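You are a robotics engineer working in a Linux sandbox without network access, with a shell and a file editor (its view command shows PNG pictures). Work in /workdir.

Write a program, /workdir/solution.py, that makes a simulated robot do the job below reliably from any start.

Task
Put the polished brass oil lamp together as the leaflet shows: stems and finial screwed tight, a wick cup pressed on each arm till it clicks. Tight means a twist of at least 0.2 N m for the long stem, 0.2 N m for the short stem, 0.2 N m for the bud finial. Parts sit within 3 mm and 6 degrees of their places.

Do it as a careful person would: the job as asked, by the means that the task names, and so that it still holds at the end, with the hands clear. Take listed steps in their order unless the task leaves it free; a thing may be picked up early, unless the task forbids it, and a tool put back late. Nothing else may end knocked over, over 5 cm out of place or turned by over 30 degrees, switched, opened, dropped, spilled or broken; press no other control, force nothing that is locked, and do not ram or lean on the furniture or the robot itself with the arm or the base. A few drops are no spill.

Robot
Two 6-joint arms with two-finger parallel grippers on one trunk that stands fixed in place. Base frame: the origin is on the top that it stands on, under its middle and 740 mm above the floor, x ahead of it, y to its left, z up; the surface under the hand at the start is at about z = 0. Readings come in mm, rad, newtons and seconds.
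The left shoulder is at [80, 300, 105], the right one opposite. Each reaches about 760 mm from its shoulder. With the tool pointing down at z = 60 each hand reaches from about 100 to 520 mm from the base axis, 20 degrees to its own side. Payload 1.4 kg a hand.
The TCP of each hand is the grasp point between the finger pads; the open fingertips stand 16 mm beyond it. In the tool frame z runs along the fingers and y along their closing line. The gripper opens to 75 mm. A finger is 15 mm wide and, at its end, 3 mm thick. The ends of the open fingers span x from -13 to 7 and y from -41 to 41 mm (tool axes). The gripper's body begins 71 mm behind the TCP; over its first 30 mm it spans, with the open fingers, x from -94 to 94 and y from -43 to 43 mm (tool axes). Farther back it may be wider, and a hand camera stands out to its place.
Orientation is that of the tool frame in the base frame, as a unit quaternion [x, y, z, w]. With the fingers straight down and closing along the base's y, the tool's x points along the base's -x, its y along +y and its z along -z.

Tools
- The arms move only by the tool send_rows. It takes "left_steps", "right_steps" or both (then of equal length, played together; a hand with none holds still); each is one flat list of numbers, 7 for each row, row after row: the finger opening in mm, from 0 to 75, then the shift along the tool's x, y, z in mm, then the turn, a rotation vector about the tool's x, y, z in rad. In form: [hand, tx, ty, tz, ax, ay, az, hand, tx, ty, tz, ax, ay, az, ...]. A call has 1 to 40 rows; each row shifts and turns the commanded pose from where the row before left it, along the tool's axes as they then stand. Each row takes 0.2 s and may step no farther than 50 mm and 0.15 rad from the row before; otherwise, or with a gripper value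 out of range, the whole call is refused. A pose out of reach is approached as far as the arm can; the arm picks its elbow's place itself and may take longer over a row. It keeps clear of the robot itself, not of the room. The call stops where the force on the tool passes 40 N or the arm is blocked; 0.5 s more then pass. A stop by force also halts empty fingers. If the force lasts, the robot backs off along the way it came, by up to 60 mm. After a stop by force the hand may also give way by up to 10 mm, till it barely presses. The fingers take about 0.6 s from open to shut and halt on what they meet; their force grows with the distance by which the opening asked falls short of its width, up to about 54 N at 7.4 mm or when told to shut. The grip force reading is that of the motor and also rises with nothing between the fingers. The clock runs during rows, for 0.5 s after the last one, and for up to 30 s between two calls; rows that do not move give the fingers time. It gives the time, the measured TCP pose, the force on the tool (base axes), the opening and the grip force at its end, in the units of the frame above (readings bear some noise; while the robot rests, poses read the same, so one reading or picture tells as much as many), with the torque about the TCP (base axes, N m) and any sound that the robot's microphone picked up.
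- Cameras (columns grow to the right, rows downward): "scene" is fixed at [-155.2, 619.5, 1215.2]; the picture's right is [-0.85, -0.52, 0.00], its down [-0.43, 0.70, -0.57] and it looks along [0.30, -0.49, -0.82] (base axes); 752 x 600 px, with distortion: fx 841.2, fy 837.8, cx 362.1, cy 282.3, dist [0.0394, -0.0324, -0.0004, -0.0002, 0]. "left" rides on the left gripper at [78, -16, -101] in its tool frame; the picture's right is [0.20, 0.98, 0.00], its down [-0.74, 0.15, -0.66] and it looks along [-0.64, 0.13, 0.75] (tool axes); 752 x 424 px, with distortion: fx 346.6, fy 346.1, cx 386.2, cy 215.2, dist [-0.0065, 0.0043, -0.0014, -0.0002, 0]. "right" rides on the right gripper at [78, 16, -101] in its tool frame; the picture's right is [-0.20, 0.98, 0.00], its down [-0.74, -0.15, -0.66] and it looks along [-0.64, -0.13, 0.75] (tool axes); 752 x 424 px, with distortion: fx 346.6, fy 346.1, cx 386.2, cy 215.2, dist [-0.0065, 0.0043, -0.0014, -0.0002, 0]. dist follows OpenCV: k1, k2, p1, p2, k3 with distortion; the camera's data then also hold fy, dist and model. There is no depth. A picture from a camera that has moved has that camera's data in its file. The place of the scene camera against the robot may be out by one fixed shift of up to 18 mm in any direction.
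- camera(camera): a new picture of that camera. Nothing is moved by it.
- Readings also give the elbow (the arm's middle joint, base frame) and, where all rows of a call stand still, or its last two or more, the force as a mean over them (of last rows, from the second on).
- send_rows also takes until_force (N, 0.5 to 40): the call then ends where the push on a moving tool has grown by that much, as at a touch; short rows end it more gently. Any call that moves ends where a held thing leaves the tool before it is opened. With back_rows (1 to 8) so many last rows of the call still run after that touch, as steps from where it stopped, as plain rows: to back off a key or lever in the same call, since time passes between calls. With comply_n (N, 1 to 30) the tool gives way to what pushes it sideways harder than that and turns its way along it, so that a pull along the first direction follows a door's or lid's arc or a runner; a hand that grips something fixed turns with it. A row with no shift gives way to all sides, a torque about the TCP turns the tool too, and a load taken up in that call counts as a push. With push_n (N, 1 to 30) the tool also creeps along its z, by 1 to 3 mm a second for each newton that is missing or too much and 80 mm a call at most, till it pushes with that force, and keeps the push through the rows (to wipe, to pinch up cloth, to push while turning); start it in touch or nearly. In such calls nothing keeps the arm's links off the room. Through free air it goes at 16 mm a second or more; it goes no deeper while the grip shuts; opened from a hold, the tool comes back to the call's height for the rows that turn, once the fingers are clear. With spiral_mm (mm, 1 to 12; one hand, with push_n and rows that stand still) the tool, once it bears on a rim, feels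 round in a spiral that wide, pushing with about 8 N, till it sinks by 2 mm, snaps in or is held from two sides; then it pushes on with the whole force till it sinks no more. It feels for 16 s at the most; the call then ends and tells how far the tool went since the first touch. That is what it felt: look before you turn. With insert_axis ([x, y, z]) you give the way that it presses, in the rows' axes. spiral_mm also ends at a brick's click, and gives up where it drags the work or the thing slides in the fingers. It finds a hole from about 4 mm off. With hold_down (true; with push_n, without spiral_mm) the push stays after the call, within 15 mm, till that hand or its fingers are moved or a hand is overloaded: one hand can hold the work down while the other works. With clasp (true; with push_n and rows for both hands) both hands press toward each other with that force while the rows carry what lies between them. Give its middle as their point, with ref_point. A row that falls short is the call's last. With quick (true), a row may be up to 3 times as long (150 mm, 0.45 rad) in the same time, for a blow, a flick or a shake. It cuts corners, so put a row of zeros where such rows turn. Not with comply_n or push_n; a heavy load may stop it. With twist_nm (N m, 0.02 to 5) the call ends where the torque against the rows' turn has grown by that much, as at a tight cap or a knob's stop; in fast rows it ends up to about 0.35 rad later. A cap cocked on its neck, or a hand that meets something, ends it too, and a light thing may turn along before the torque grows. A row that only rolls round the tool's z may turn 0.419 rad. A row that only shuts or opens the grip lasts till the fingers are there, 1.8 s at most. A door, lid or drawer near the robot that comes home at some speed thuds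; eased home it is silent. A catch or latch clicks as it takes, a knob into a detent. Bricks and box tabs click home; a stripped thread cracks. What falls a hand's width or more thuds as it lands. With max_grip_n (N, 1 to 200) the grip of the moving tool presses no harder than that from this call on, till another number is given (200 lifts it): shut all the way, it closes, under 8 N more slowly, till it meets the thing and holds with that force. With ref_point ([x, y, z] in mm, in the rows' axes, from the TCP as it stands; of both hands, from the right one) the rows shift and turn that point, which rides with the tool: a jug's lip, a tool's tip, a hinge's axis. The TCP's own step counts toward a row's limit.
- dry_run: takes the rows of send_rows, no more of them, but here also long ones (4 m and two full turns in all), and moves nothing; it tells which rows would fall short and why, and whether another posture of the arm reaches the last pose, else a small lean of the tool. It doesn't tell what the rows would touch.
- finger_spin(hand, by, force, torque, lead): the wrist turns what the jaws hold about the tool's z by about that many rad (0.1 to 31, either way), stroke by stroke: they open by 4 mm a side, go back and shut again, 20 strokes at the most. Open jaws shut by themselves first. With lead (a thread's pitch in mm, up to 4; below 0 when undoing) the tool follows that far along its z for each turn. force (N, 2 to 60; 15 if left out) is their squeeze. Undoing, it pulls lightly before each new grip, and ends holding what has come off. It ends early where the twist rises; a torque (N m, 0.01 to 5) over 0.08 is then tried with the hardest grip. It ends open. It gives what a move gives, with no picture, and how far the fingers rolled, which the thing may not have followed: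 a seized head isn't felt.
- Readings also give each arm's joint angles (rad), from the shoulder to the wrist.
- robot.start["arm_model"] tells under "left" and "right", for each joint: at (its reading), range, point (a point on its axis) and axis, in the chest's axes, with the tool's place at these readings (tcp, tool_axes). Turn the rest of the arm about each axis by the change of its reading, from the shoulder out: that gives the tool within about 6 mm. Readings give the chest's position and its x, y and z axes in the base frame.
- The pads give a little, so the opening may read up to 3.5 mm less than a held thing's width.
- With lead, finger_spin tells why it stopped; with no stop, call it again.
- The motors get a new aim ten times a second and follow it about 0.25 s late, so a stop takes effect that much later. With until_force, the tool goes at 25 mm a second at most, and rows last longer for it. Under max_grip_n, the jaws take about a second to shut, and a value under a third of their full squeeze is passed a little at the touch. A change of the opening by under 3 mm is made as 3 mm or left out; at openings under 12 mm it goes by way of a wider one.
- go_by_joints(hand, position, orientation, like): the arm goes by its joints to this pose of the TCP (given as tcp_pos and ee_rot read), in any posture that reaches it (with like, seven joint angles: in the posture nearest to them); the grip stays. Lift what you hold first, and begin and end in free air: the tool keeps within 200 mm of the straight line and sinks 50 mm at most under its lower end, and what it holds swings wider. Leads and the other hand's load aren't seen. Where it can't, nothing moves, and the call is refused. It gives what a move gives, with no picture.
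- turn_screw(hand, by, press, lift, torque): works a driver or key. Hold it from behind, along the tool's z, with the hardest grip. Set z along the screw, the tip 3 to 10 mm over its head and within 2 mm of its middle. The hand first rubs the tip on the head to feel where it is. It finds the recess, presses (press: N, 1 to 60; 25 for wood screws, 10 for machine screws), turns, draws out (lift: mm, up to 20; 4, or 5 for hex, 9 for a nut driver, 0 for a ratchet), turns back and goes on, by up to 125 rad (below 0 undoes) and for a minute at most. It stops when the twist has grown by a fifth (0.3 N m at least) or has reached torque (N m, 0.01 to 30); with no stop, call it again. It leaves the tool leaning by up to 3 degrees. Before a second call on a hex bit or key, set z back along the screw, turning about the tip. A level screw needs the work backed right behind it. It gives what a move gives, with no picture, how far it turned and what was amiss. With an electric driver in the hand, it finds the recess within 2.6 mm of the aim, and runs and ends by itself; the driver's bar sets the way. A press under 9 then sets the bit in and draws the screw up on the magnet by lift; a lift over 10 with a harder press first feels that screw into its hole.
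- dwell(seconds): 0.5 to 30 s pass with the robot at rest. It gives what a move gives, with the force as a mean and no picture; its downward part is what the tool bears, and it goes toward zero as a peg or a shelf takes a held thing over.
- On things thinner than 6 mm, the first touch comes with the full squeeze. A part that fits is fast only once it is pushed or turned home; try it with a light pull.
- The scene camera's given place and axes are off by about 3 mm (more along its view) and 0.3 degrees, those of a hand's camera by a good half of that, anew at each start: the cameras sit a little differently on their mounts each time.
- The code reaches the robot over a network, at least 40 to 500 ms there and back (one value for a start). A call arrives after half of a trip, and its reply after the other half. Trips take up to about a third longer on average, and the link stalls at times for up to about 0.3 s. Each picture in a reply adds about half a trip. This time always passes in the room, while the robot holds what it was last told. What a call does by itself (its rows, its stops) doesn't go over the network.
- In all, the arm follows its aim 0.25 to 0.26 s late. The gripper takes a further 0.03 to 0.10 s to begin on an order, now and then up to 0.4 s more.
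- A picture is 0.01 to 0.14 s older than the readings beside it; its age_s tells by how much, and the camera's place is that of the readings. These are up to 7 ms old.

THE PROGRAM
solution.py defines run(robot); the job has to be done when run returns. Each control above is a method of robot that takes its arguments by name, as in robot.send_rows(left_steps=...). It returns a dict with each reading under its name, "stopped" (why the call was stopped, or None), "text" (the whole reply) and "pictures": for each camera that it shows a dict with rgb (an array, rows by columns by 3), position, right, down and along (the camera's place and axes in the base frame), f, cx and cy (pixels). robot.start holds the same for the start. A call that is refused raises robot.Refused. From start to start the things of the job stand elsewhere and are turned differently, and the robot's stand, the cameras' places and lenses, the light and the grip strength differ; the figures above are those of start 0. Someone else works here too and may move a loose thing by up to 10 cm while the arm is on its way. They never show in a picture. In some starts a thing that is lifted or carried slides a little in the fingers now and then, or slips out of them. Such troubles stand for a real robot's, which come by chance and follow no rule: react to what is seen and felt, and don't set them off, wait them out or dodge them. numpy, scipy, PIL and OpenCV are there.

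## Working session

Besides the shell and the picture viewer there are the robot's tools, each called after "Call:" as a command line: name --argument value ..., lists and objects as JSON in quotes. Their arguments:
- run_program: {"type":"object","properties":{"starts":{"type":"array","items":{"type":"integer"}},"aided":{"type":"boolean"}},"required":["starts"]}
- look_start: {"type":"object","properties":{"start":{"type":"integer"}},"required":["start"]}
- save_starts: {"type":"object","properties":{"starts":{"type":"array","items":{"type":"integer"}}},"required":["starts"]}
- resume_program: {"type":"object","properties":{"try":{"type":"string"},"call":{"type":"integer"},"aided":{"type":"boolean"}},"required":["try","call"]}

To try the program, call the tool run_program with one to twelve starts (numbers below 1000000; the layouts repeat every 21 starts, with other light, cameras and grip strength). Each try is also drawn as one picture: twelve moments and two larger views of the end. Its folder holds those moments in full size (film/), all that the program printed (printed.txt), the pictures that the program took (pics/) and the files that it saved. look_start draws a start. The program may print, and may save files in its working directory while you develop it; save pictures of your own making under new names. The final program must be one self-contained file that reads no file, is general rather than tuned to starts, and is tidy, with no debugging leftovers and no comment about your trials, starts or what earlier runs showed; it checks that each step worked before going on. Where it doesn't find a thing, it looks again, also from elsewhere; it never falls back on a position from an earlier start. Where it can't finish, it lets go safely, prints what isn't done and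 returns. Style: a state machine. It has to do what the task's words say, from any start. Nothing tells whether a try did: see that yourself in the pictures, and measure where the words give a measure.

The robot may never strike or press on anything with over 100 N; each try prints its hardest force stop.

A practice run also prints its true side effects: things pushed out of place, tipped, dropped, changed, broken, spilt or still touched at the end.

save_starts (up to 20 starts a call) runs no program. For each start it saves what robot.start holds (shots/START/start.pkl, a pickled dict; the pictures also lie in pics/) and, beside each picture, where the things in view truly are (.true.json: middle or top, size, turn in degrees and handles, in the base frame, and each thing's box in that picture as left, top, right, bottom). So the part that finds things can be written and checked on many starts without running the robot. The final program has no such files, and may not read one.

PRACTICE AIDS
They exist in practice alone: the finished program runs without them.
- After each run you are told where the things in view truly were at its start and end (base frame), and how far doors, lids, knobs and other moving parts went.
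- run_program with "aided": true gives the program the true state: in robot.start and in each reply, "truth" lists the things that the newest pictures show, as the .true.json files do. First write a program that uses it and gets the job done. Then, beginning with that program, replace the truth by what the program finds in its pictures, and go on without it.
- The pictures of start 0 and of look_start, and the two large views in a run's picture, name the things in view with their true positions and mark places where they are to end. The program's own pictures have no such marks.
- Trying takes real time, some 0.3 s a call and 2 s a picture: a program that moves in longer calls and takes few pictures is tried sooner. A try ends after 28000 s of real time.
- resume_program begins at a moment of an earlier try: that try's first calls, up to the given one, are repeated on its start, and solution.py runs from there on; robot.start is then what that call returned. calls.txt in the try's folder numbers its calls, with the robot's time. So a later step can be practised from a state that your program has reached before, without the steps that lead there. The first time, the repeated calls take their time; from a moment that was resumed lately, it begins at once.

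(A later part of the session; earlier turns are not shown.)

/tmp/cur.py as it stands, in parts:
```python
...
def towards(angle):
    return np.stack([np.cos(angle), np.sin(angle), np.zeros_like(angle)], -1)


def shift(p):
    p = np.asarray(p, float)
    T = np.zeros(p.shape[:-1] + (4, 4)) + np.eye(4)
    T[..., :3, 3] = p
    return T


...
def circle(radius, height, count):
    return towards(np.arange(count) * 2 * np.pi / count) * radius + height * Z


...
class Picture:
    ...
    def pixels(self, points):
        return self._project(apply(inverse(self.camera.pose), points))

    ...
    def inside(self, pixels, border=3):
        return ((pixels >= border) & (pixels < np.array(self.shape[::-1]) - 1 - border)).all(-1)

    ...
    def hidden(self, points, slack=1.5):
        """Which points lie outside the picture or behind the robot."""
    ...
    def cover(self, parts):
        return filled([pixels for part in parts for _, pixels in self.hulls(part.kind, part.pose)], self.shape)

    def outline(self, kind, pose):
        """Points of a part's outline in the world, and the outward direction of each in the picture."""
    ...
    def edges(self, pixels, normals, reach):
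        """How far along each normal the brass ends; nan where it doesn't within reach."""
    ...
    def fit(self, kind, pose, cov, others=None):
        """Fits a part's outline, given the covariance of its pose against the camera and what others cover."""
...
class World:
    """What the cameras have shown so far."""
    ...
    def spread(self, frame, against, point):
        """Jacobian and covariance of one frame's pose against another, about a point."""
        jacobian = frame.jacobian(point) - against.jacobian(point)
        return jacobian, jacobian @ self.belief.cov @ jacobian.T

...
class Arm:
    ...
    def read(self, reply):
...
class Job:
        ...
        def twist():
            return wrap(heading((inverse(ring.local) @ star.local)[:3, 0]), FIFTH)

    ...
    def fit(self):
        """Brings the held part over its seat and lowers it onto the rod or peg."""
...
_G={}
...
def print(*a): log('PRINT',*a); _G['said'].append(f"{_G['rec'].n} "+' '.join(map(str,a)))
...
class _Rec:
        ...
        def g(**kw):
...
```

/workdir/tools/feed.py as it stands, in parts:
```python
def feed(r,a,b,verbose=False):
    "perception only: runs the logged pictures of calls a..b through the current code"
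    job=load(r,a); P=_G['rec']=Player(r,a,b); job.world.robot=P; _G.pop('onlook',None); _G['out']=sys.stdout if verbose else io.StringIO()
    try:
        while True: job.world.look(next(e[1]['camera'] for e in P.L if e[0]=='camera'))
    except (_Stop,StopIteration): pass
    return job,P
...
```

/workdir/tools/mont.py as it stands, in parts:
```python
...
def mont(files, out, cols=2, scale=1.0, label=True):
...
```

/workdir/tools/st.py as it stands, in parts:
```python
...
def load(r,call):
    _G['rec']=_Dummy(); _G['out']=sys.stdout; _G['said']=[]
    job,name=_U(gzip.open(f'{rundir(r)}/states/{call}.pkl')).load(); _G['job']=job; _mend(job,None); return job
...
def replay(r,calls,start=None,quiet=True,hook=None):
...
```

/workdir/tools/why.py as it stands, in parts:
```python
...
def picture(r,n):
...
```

View /workdir/my/m1.png

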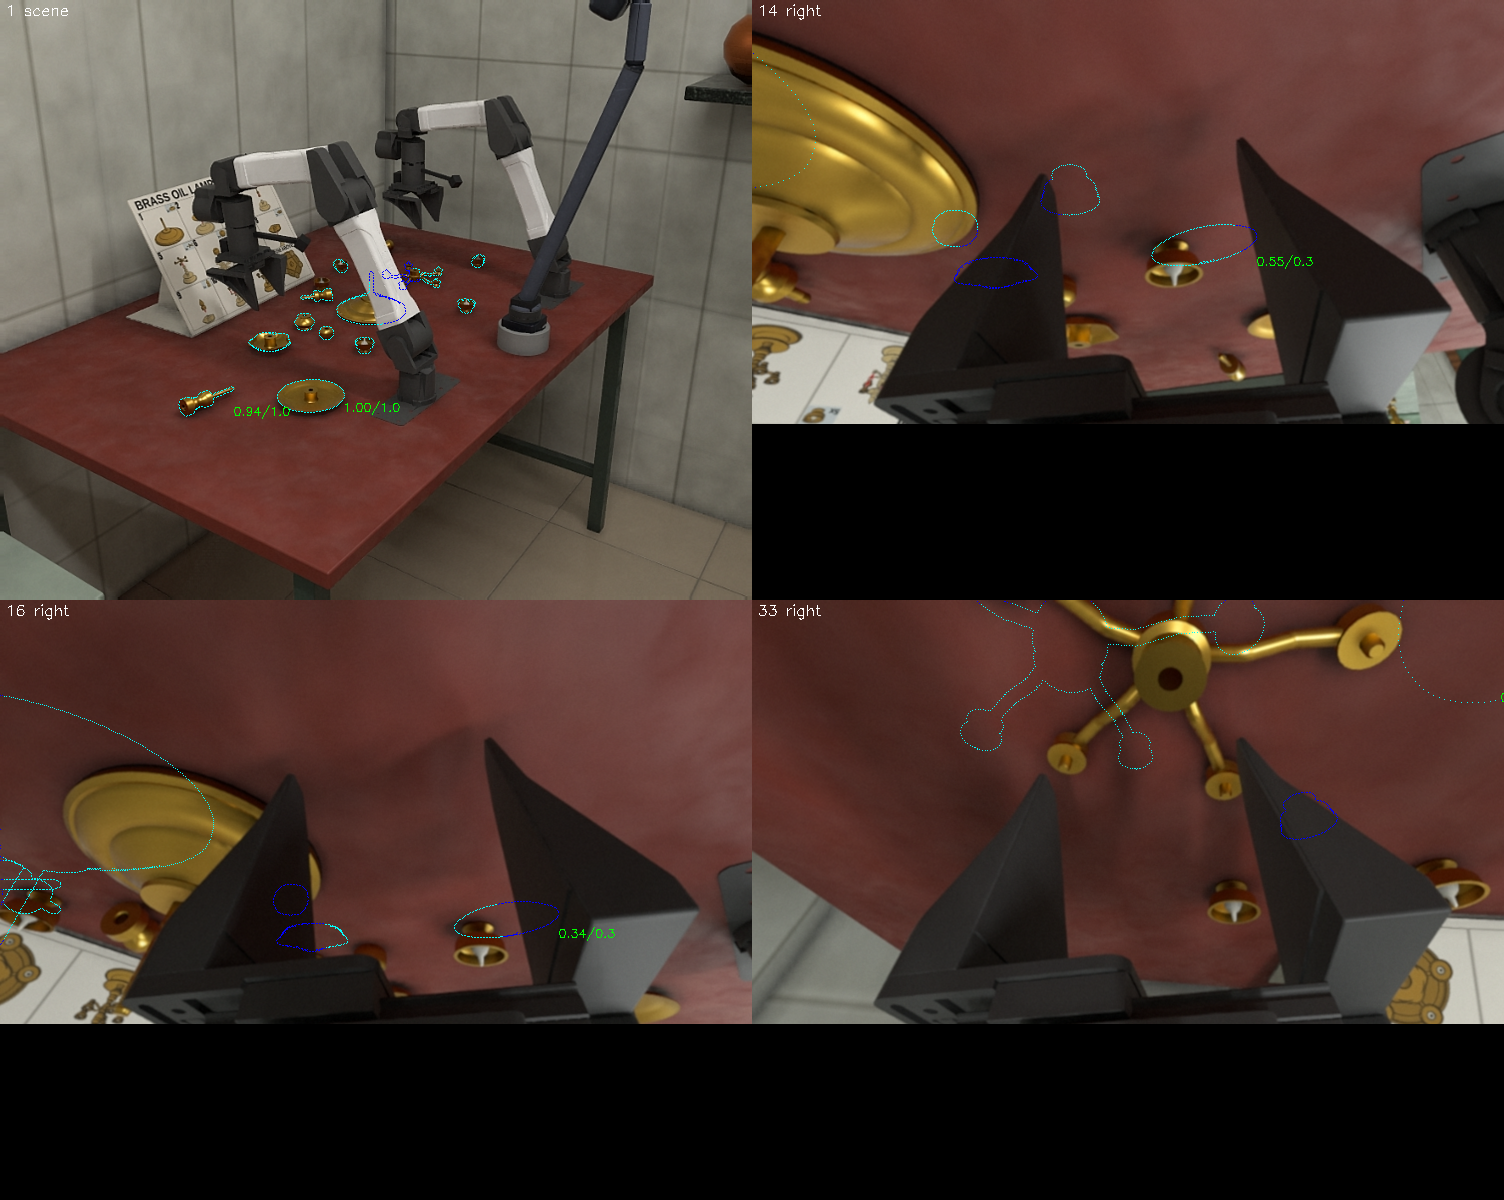

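```bash
cd /workdir; cat tools/feed.py; sed -n 1,32p runs/033_start36/trace.txt | cut -c1-150
```

```text
def feed(r,a,b,verbose=False):
    "perception only: runs the logged pictures of calls a..b through the current code"
    job=load(r,a); P=_G['rec']=Player(r,a,b); job.world.robot=P; _G.pop('onlook',None); _G['out']=sys.stdout if verbose else io.StringIO()
    try:
        while True: job.world.look(next(e[1]['camera'] for e in P.L if e[0]=='camera'))
    except (_Stop,StopIteration): pass
    return job,P
def audit(job,P):
    T=[t for t in P.last.get('truth') or []]; allT={}
    for n,k,d in pickle.load(open(P.dir+'/log.pkl','rb')):
        if d['n']<=P.n:
            for t in d.get('truth') or []: allT[t['name'],tuple(t['centre'])]=t
    out=[]
    for p in job.world.loose():
        u=_truth(p,list(allT.values()))
        if not u or norm(p.centre-u['centre'])>22: out.append(f"WRONG {p.kind.name}{'' if p.sure else '?'} {p.centre[:2]}")
        elif not p.sure: out.append(f'{p.kind.name}? {p.centre[:2]}')
    return f"{len(job.world.sure_parts())} sure {out} leads {[l[:2].round().tolist() for l in job.world.leads]}"
   0 STATE survey  t=0.0 cpu=0
   1    look s n=11 +dish,star?,ring,long,finial?,cup?,cup?,small?,cup?,cup?,cup?
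   8    look s n=5 +foot,short? | foot 1.00/1.0 err [-2.3 -5.9 -0.5] tilt 0/0
  11    look s n=3 leads=1 | foot 1.00/0.4 err [-1.4 -5.6 -0.5] tilt 0/0
  11 STATE take_stock  t= cpu=16
  13    look r n=3 +cup -cup? leads=1 | foot 0.71/0.9 err [-2.6 -0.1 -0.6] tilt 0/0
  16    look l n=4 +small,large -small? | foot 0.73/0.9 err [-0.8 -2.2 -0.5] tilt 0/0
  19    look l n=2 +star -star? | foot 0.00/0.0 err [-2.8 -0.7 -0.5] tilt 0/0
  22    look r n=3 +short -short? | foot 0.75/0.5 err [-4.8 -1.6 -0.6] tilt 0/0
  25    look l n=3 +finial,cup -finial?,cup? | foot 0.00/0.0 err [-6.  -1.1 -0.6] tilt 0/0
  28    look l n=3 +cup -cup?,cup? leads=1 | foot 0.00/0.0 err [-5.9 -0.7 -0.6] tilt 0/0
  31    look r n=3 +cup -cup? leads=1 | foot - err [-5.8 -0.6 -0.6] tilt 0/0
  34    look l n=5 +cup | foot 0.00/0.0 err [-6.  -0.9 -0.6] tilt 0/0
  34 STATE make_room  t= cpu=23
  35    look s n=12 | foot 1.00/1.0 err [-5.9 -1.6 -0.6] tilt 0/0
  35 STATE slide_foot  t= cpu=24
  38    look l n=3 | foot 0.97/0.1 err [-5.8 -1.7 -0.6] tilt 0/0
  40    look l n=3 | foot 0.79/0.2 err [-5.8 -1.8 -0.6] tilt 0/0
  43 drag [ 6.5  6.9 55.7] [4.2 5.9 0.5]
  48    look s n=13 | foot 1.00/0.3 err [-5.9 -3.  -0.5] tilt 0/0
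  51    look l n=6 | foot 0.53/0.5 err [-6.  -3.1 -0.5] tilt 0/0
  52    look s n=14 | foot 0.96/0.6 err [-5.9 -3.  -0.5] tilt 0/0
  54    look l n=5 | foot 0.54/0.6 err [-5.9 -2.9 -0.5] tilt 0/0
  55    look s n=14 | foot 0.99/0.6 err [-5.8 -2.9 -0.5] tilt 0/0
  56    look l n=5 | foot 0.46/0.6 err [-5.8 -2.9 -0.5] tilt 0/0
  57    look s n=14 | foot 0.99/0.6 err [-5.7 -2.9 -0.5] tilt 0/0
  59    look l n=6 | foot 0.52/0.5 err [-5.7 -2.9 -0.5] tilt 0/0
  59 PRINT slide_foot: the lamp is not to be seen
  59 STATE recover  t= cpu=27
  60 STATE choose  t=140.2 cpu=27
  60 STATE make_room  t=140.2 cpu=27
  61    look s n=14 | foot 0.98/0.7 err [-5.6 -2.9 -0.5] tilt 0/0
```

```bash
cd /workdir; tools/py <<'E'
out=[]
def hook(W,pic):
    f=W.foot; P,n=pic.outline(f.kind,f.pose); U=pic.pixels(P); off=pic.edges(U,n,4); h=pic.hidden(P)
    x0,y0=np.maximum(U.min(0)-12,0).astype(int); x1,y1=(U.max(0)+12).astype(int); z=3
    for src in (pic.rgb[:,:,::-1],np.dstack([pic.brass*255]*3)):
        im=cv2.resize(src[y0:y1,x0:x1].astype(np.uint8),None,fx=z,fy=z,interpolation=cv2.INTER_NEAREST)
        for u,o,hh in zip(U,off,h):
            if not hh: cv2.circle(im,tuple(((u-(x0,y0)+.5)*z).astype(int).tolist()),1,(0,255,0) if abs(o)<1.3 else (255,0,255) if np.isfinite(o) else (255,128,0),-1)
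        out.append(im)
replay('33.36',[54],hook=hook); replay('33.36',[13],hook=hook)
mont(out,'/workdir/my/m1.png',2)
E
```

```text
(no output)
```

View /workdir/my/m1.png

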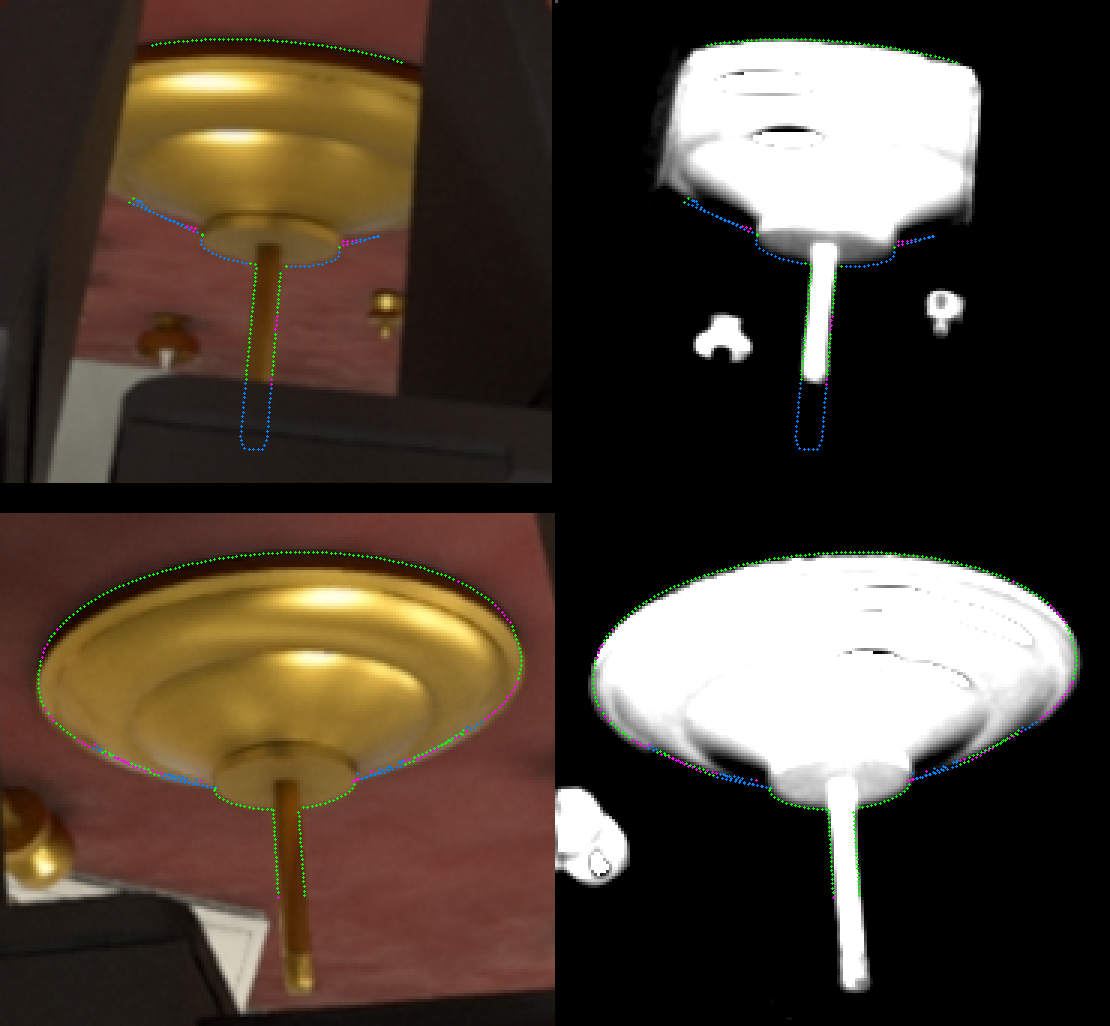

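```bash
cd /workdir; cat > /tmp/g.py <<'E'
import cv2,numpy as np,glob
R=[]
for s in range(40):
    for c in ('scene','left','right'):
        f=glob.glob(f'/workdir/shots/{s}/pics/*{c}.png')[0]; b,g,r=cv2.split(cv2.GaussianBlur(cv2.imread(f).astype(np.float32),(0,0),.7))
        gold=(g-b)/(g+b+6); red=(r-g)/(r+g+6); t=(red>.15)&(gold<.2); br=cv2.erode(((gold>.3)&(r>g)&(g>110)&(red<.25)).astype(np.uint8),np.ones((3,3)))>0
        br&=cv2.dilate(t.astype(np.uint8),np.ones((15,15)))>0
        R.append((s,c=='scene',np.median(gold[t]),np.median(red[t]),np.median(g[t]),np.median(gold[br]) if br.sum()>100 else np.nan))
R=np.array(R); np.set_printoptions(precision=3,suppress=True)
for k in (0,1):
    A=R[R[:,1]==k]; print(np.nanpercentile(A[:,2:],[0,10,50,90,100],axis=0).T); A=A[np.isfinite(A[:,5])]; print('corr',np.corrcoef(A[:,2],A[:,5])[0,1])
print(R[R[:,0]==36])
E
python /tmp/g.py
cat > /tmp/fs.py <<'E'
exec(open('/workdir/tools/feed.py').read())
rng=np.random.default_rng(0); TR=[]; FA=[]; orig=World._measure
def m(self,picture,part,**k):
    J,cov=self.spread(part,picture.camera,part.centre); doubt=np.sqrt(np.trace(cov[:3,:3]))
    if not k and doubt>6:
        others=picture.cover(o for o in self.parts if o is not part)
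        if picture.camera is not self.scene_camera:
          for _ in range(25):
            p=shift(towards(rng.uniform(0,7))*(5*doubt+part.kind.size*.6+rng.uniform(0,150)))@part.pose; f=picture.fit(part.kind,p,2*cov,others)
            if f.good: FA.append((cur,part.kind.name,doubt,f.score,f.shown,f.count,f.twist@np.linalg.pinv(cov,1e-12)@f.twist))
            elif f.score: FA.append(None)
    f=orig(self,picture,part,**k)
    if not k and doubt>6 and f.good: TR.append((cur,_G['rec'].n,picture.camera is self.scene_camera,part.kind.name,doubt,f.score,f.shown,f.count,f.twist@np.linalg.pinv(cov,1e-12)@f.twist))
    return f
World._measure=m
for d in sorted(glob.glob('/workdir/runs/03[0123]_*'))[int(sys.argv[1])::2]:
    cur=d[-11:].split('/')[-1].replace('_start','.'); feed(d,0,32)
pickle.dump((TR,FA),open('/tmp/fs%s.pkl'%sys.argv[1],'wb'))
E
(tools/py 0 < /tmp/fs.py & tools/py 1 < /tmp/fs.py; wait); python - <<'E'
import pickle,numpy as np
TR,FA=[sum(x,[]) for x in zip(*[pickle.load(open(f'/tmp/fs{i}.pkl','rb')) for i in (0,1)])]
print(len(TR),len(FA)); FA=[f for f in FA if f]; print(len(FA))
H=[t for t in TR if not t[2]]
print('accepted:',' | '.join('%s:%d %s d%.0f %.2f/%.1f n%d s%.0f'%(t[0][1:],t[1],*t[3:]) for t in sorted(H,key=lambda t:t[5]*t[6])[:22]),len(H))
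print('false:',' | '.join('%s d%.0f %.2f/%.1f n%d s%.0f'%t[1:] for t in sorted(FA,key=lambda t:-t[3]*t[4])[:40]))
print(np.percentile([t[4] for t in H],[0,25,50,75,100]), [t[4] for t in TR if t[2]][:5])
E
```

```text
[[ 0.034  0.053  0.067  0.083  0.119]
 [ 0.247  0.271  0.29   0.308  0.34 ]
 [31.645 42.644 50.229 61.609 68.476]
 [ 0.387  0.404  0.432  0.452  0.477]]
corr 0.5410597742596632
[[ 0.035  0.043  0.065  0.078  0.085]
 [ 0.24   0.261  0.283  0.311  0.323]
 [38.751 42.729 46.749 54.593 59.455]
 [ 0.361  0.369  0.394  0.423  0.436]]
corr 0.579958829510923
[[36.     1.     0.071  0.29  44.606  0.416]
 [36.     0.     0.071  0.293 59.936  0.44 ]
 [36.     0.     0.082  0.297 48.761  0.436]]
253 2072
86
accepted: 31.13:13 ring d6 0.98/0.0 n63 s3 | 30.1:2 foot d32 1.00/0.0 n62 s1 | 32.22:2 foot d32 1.00/0.0 n64 s2 | 33.31:2 foot d34 0.95/0.1 n77 s5 | 31.13:2 foot d32 1.00/0.0 n75 s1 | 32.17:2 foot d8 0.99/0.1 n82 s1 | 31.10:2 foot d34 0.98/0.1 n81 s5 | 30.10:2 foot d34 0.98/0.1 n81 s5 | 30.5:18 star d6 0.98/0.1 n121 s4 | 32.19:32 foot d8 0.95/0.1 n62 s4 | 31.6:2 dish d10 1.00/0.1 n54 s4 | 30.6:2 dish d10 1.00/0.1 n55 s4 | 30.20:2 foot d7 0.94/0.1 n127 s6 | 33.27:2 dish d11 1.00/0.1 n58 s4 | 30.8:22 dish d10 1.00/0.1 n56 s4 | 31.20:2 foot d7 0.96/0.1 n128 s6 | 32.15:2 foot d32 0.99/0.1 n130 s3 | 33.29:24 dish d10 1.00/0.1 n62 s5 | 32.18:4 ring d37 0.99/0.1 n257 s1 | 31.8:24 dish d6 1.00/0.1 n72 s3 | 33.35:20 dish d7 0.98/0.2 n81 s5 | 31.5:26 star d6 0.62/0.2 n39 s11 165
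false: foot d33 0.91/0.6 n226 s49 | foot d33 0.88/0.5 n187 s55 | foot d33 0.91/0.5 n175 s68 | dish d31 0.67/0.6 n113 s26 | dish d35 0.71/0.5 n119 s14 | dish d35 0.69/0.5 n133 s10 | dish d35 0.95/0.4 n84 s32 | foot d37 0.56/0.7 n110 s20 | cup d8 0.74/0.4 n31 s26 | foot d34 0.57/0.5 n205 s87 | foot d34 0.56/0.5 n213 s54 | star d18 0.92/0.3 n52 s21 | dish d37 1.00/0.3 n116 s53 | finial d7 0.56/0.5 n55 s39 | foot d33 1.00/0.3 n146 s39 | star d12 0.61/0.4 n76 s12 | long d20 0.56/0.4 n41 s24 | finial d7 0.56/0.4 n72 s11 | foot d34 0.55/0.4 n167 s64 | foot d34 0.57/0.4 n159 s54 | star d6 0.58/0.4 n74 s25 | dish d35 0.85/0.3 n54 s59 | foot d42 0.58/0.4 n177 s100 | star d18 0.88/0.2 n41 s29 | large d8 0.60/0.3 n35 s35 | star d32 0.60/0.3 n52 s35 | star d12 0.58/0.3 n74 s18 | dish d38 1.00/0.2 n93 s53 | dish d13 0.71/0.3 n59 s44 | dish d37 0.73/0.3 n89 s50 | cup d8 0.95/0.2 n20 s6 | star d32 0.68/0.3 n115 s78 | foot d42 0.57/0.3 n157 s83 | star d7 0.59/0.3 n61 s2 | dish d37 0.66/0.3 n59 s17 | large d6 0.62/0.3 n21 s21 | star d12 0.58/0.3 n64 s13 | large d43 0.60/0.3 n45 s4 | dish d35 1.00/0.2 n88 s23 | large d8 1.00/0.2 n17 s21
[ 6.00258594  7.72084309 11.40588069 31.89861328 37.22409199] [np.float64(8.899503298691547), np.float64(20.152201756882004), np.float64(6.2088144800841505), np.float64(10.187751534936844), np.float64(19.827394809159614)]
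```

```bash
cd /workdir; python - <<'E'
import pickle,numpy as np
TR,FA=[sum(x,[]) for x in zip(*[pickle.load(open(f'/tmp/fs{i}.pkl','rb')) for i in (0,1)])]; FA=[f for f in FA if f]
ok=lambda d,sc,sh,n,s: s<16 and sc>0.9-0.35*sh
print('true rejected:',' | '.join('%s:%d %s %s d%.0f %.2f/%.1f n%d s%.0f'%t for t in TR if not ok(*t[4:])))
print('false accepted:',' | '.join('%s d%.0f %.2f/%.1f n%d s%.0f'%t[1:] for t in FA if ok(*t[2:])))
print(sorted(round(t[-1]) for t in TR)[-12:])
E
```

```text
true rejected: 030.20:16 False foot d7 0.59/0.8 n332 s7 | 030.8:14 False foot d14 0.57/0.9 n345 s29 | 031.3:13 False foot d11 0.69/0.7 n289 s42 | 031.5:22 False dish d8 0.69/0.5 n102 s1 | 031.5:26 False star d6 0.62/0.2 n39 s11 | 032.16:13 False ring d8 0.93/0.3 n439 s73 | 032.30:13 False foot d8 0.70/0.8 n335 s46 | 033.23:2 False dish d14 1.00/0.4 n156 s19 | 033.23:13 False foot d21 0.56/0.8 n317 s11 | 033.25:2 False dish d10 0.66/0.7 n177 s20 | 033.25:13 False finial d6 0.91/0.6 n57 s17 | 033.29:14 False foot d13 0.60/0.8 n312 s21 | 030.3:13 False foot d11 0.68/0.7 n295 s42 | 030.9:13 False foot d8 0.65/0.8 n328 s37 | 031.12:8 True large d15 0.87/1.0 n62 s24 | 031.12:13 False foot d10 0.70/0.7 n288 s36 | 031.20:16 False foot d7 0.56/0.8 n330 s12 | 031.4:14 False finial d6 0.88/0.4 n41 s20 | 031.8:15 False foot d14 0.67/0.9 n343 s28 | 031.8:20 False foot d9 0.74/0.2 n152 s25 | 032.22:14 False foot d9 0.58/0.9 n371 s4 | 032.5:22 False dish d8 0.63/0.5 n100 s5 | 032.8:15 False foot d14 0.58/0.9 n348 s30 | 032.8:21 False dish d7 0.83/0.6 n156 s21 | 033.24:13 False foot d11 0.64/0.8 n318 s39 | 033.26:14 False foot d10 0.59/0.8 n330 s12 | 033.28:2 False foot d33 0.72/0.3 n190 s7 | 033.28:16 False foot d7 0.66/1.0 n400 s23
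false accepted: cup d8 0.95/0.2 n20 s6 | star d6 0.85/0.2 n34 s13 | star d12 0.84/0.2 n38 s6 | dish d35 0.71/0.5 n119 s14
[24, 25, 28, 29, 30, 36, 37, 39, 42, 42, 46, 73]
```

```bash
cd /workdir; cat > tools/zoomfit.py <<'E'
def zoomfit(pic,kind,pose,z=3,mask=False):
    P,n=pic.outline(kind,pose); U=pic.pixels(P); off=pic.edges(U,n,4); h=pic.hidden(P); V=U[pic.inside(U)]
    x0,y0=np.maximum(V.min(0)-8,0).astype(int); x1,y1=(V.max(0)+8).astype(int)
    src=np.dstack([pic.brass*255]*3) if mask else pic.rgb[:,:,::-1]
    im=cv2.resize(src[y0:y1,x0:x1].astype(np.uint8),None,fx=z,fy=z,interpolation=cv2.INTER_NEAREST)
    for u,o,hh in list(zip(U,off,h))[::2]:
        if not hh: cv2.circle(im,tuple(((u-(x0,y0)+.5)*z).astype(int).tolist()),1,(0,255,0) if abs(o)<1.3 else (255,0,255) if np.isfinite(o) else (255,128,0),-1)
    return im
E
tools/py <<'E'
exec(open('/workdir/tools/feed.py').read()); exec(open('/workdir/tools/zoomfit.py').read())
orig=World._measure; out=[]
def m(self,picture,part,**k):
    J,cov=self.spread(part,picture.camera,part.centre); f=orig(self,picture,part,**k)
    if f.score and picture.camera is not self.scene_camera:
        print(cur,_G['rec'].n,part.kind.name,'%.2f/%.1f'%(f.score,f.shown),'sd',np.sqrt(np.diag(cov))*[1,1,1,57,57,57],'tw',f.twist*[1,1,1,57,57,57])
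        if part.kind.name=='foot' and _G['rec'].n==N: out.append(zoomfit(picture,part.kind,part.pose))
    return f
World._measure=m
for cur,N in (('32.8',15),('33.24',13),('33.23',13),('32.22',14)): feed(cur,0,N)
mont(out,'/workdir/my/m1.png',2)
E
```

```text
32.8 2 dish 1.00/0.1 sd [22.7 20.7 11.1  2.6  3.   5.4] tw [ -1.1 -13.2  -6.3  -0.    0.5   0.7]
32.8 4 ring 0.91/0.7 sd [20.3 24.1 17.2  2.8  2.9  2.4] tw [-9.6 -1.  -2.9 -2.3  1.1  2. ]
32.8 15 foot 0.58/0.9 sd [8.5 7.4 8.  1.2 1.7 3.1] tw [  4.   -4.9 -12.5   1.5   4.8   1.2]
32.8 15 cup 0.83/0.8 sd [11.  10.8  1.4  0.4  0.4  5.7] tw [-0.  -0.3  0.7  0.2  0.1  0.6]
33.24 2 ring 0.53/0.0 sd [25.8 20.1 18.5  2.6  3.   2.4] tw [103.2  26.3  15.4   0.3  -8.6   4.3]
33.24 2 small 0.99/1.0 sd [20.9 18.4 10.9  2.6  3.   6.2] tw [ 0.   0.1 -0.6 -1.1 -0.1  0.4]
33.24 4 ring 0.98/0.0 sd [25.5 20.3 17.7  2.6  3.1  2.4] tw [-26.1   1.1 -12.3  -1.9  -0.2   2.3]
33.24 4 cup 0.95/1.0 sd [21.3 18.5 11.9  2.6  3.1  6.2] tw [ 0.   0.3 -2.3 -1.3 -0.2  0.2]
33.24 4 cup 0.88/1.0 sd [14.3 14.5  3.   0.8  0.8  6.1] tw [ 0.   0.1 -0.  -0.4  0.   1.6]
33.24 13 foot 0.64/0.8 sd [6.7 4.9 6.8 1.1 0.8 2.6] tw [13.4 18.3  2.4  0.3  1.5  0.9]
33.24 13 ring 0.85/0.5 sd [2.6 2.2 1.8 0.4 0.5 0.6] tw [-5.5 -4.7  3.3  0.5 -0.1  0.1]
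33.24 13 dish 0.62/0.2 sd [2.3 2.2 1.9 0.2 0.3 2.8] tw [-0.9 -0.3  7.7  0.7  0.4 -0.5]
33.23 2 foot 0.83/0.5 sd [22.2 19.1 15.5  2.6  3.   4.2] tw [ -6.8 -12.1  -8.1  -1.2   0.2  -0.4]
33.23 2 dish 1.00/0.4 sd [12.1  5.7  3.   0.4  0.3  4.7] tw [-5.7  4.4 11.8  1.3  0.3  1.9]
33.23 2 short 0.97/1.0 sd [11.5 11.3  1.2  0.9  0.9  5.7] tw [ 0.3 -0.1  1.6 -0.   0.1 -0. ]
33.23 4 cup 0.97/1.0 sd [21.  18.7 10.8  2.6  3.1  6.2] tw [-0.2 -0.1  5.4  2.5  1.9 -1.8]
33.23 4 cup 0.95/0.9 sd [14.7 15.   2.8  1.2  1.   6.1] tw [ 0.1 -0.2 -0.8  1.1  0.3 -1.6]
33.23 13 foot 0.56/0.8 sd [14.7 14.   5.1  1.   1.1  2.5] tw [  5.5  -5.6 -13.2  -1.9   2.3  -1.7]
33.23 13 long 0.89/0.8 sd [2.2 4.1 1.4 0.7 0.9 1.5] tw [  2.2 -12.5   1.4   0.3  -0.2   3.6]
33.23 13 cup 0.86/0.9 sd [10.  10.2  0.9  0.3  0.3  5.7] tw [-0.1 -0.3  1.2 -0.3 -0.1  2. ]
32.22 2 foot 1.00/0.0 sd [22.1 19.4 12.9  2.6  3.   3.9] tw [ -3.8 -12.9  12.   -3.3   0.6  -1.3]
32.22 2 star 0.99/0.8 sd [13.8 12.7  8.8  1.2  1.5  6. ] tw [-0.1  0.2 -0.2 -0.2 -1.2  0.1]
32.22 2 short 0.97/1.0 sd [13.7 11.4  2.8  0.9  1.   6. ] tw [ 0.  -0.  -1.2 -0.4 -0.  -0.1]
32.22 4 ring 0.95/0.3 sd [22.6 18.4 14.7  2.6  3.1  2.4] tw [-10.2  -3.4   2.7   0.3   0.2   1.5]
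32.22 4 finial 0.95/1.0 sd [10.7 10.4  1.6  0.9  0.9  5.7] tw [-0.2  0.1 -2.8  1.5 -0.5 -0.1]
32.22 14 foot 0.58/0.9 sd [5.3 4.7 6.  0.9 0.7 1.4] tw [ 0.1  2.5 -0.   0.1  1.   0.6]
32.22 14 ring 0.85/0.5 sd [1.6 1.3 1.2 0.3 0.3 0.3] tw [-1.3  0.2  0.8  0.4 -0.1 -0. ]
32.22 14 cup 0.80/1.0 sd [10.  10.   0.6  0.2  0.2  5.7] tw [ 0.8 -0.  -0.1  0.   0.   0.5]
```

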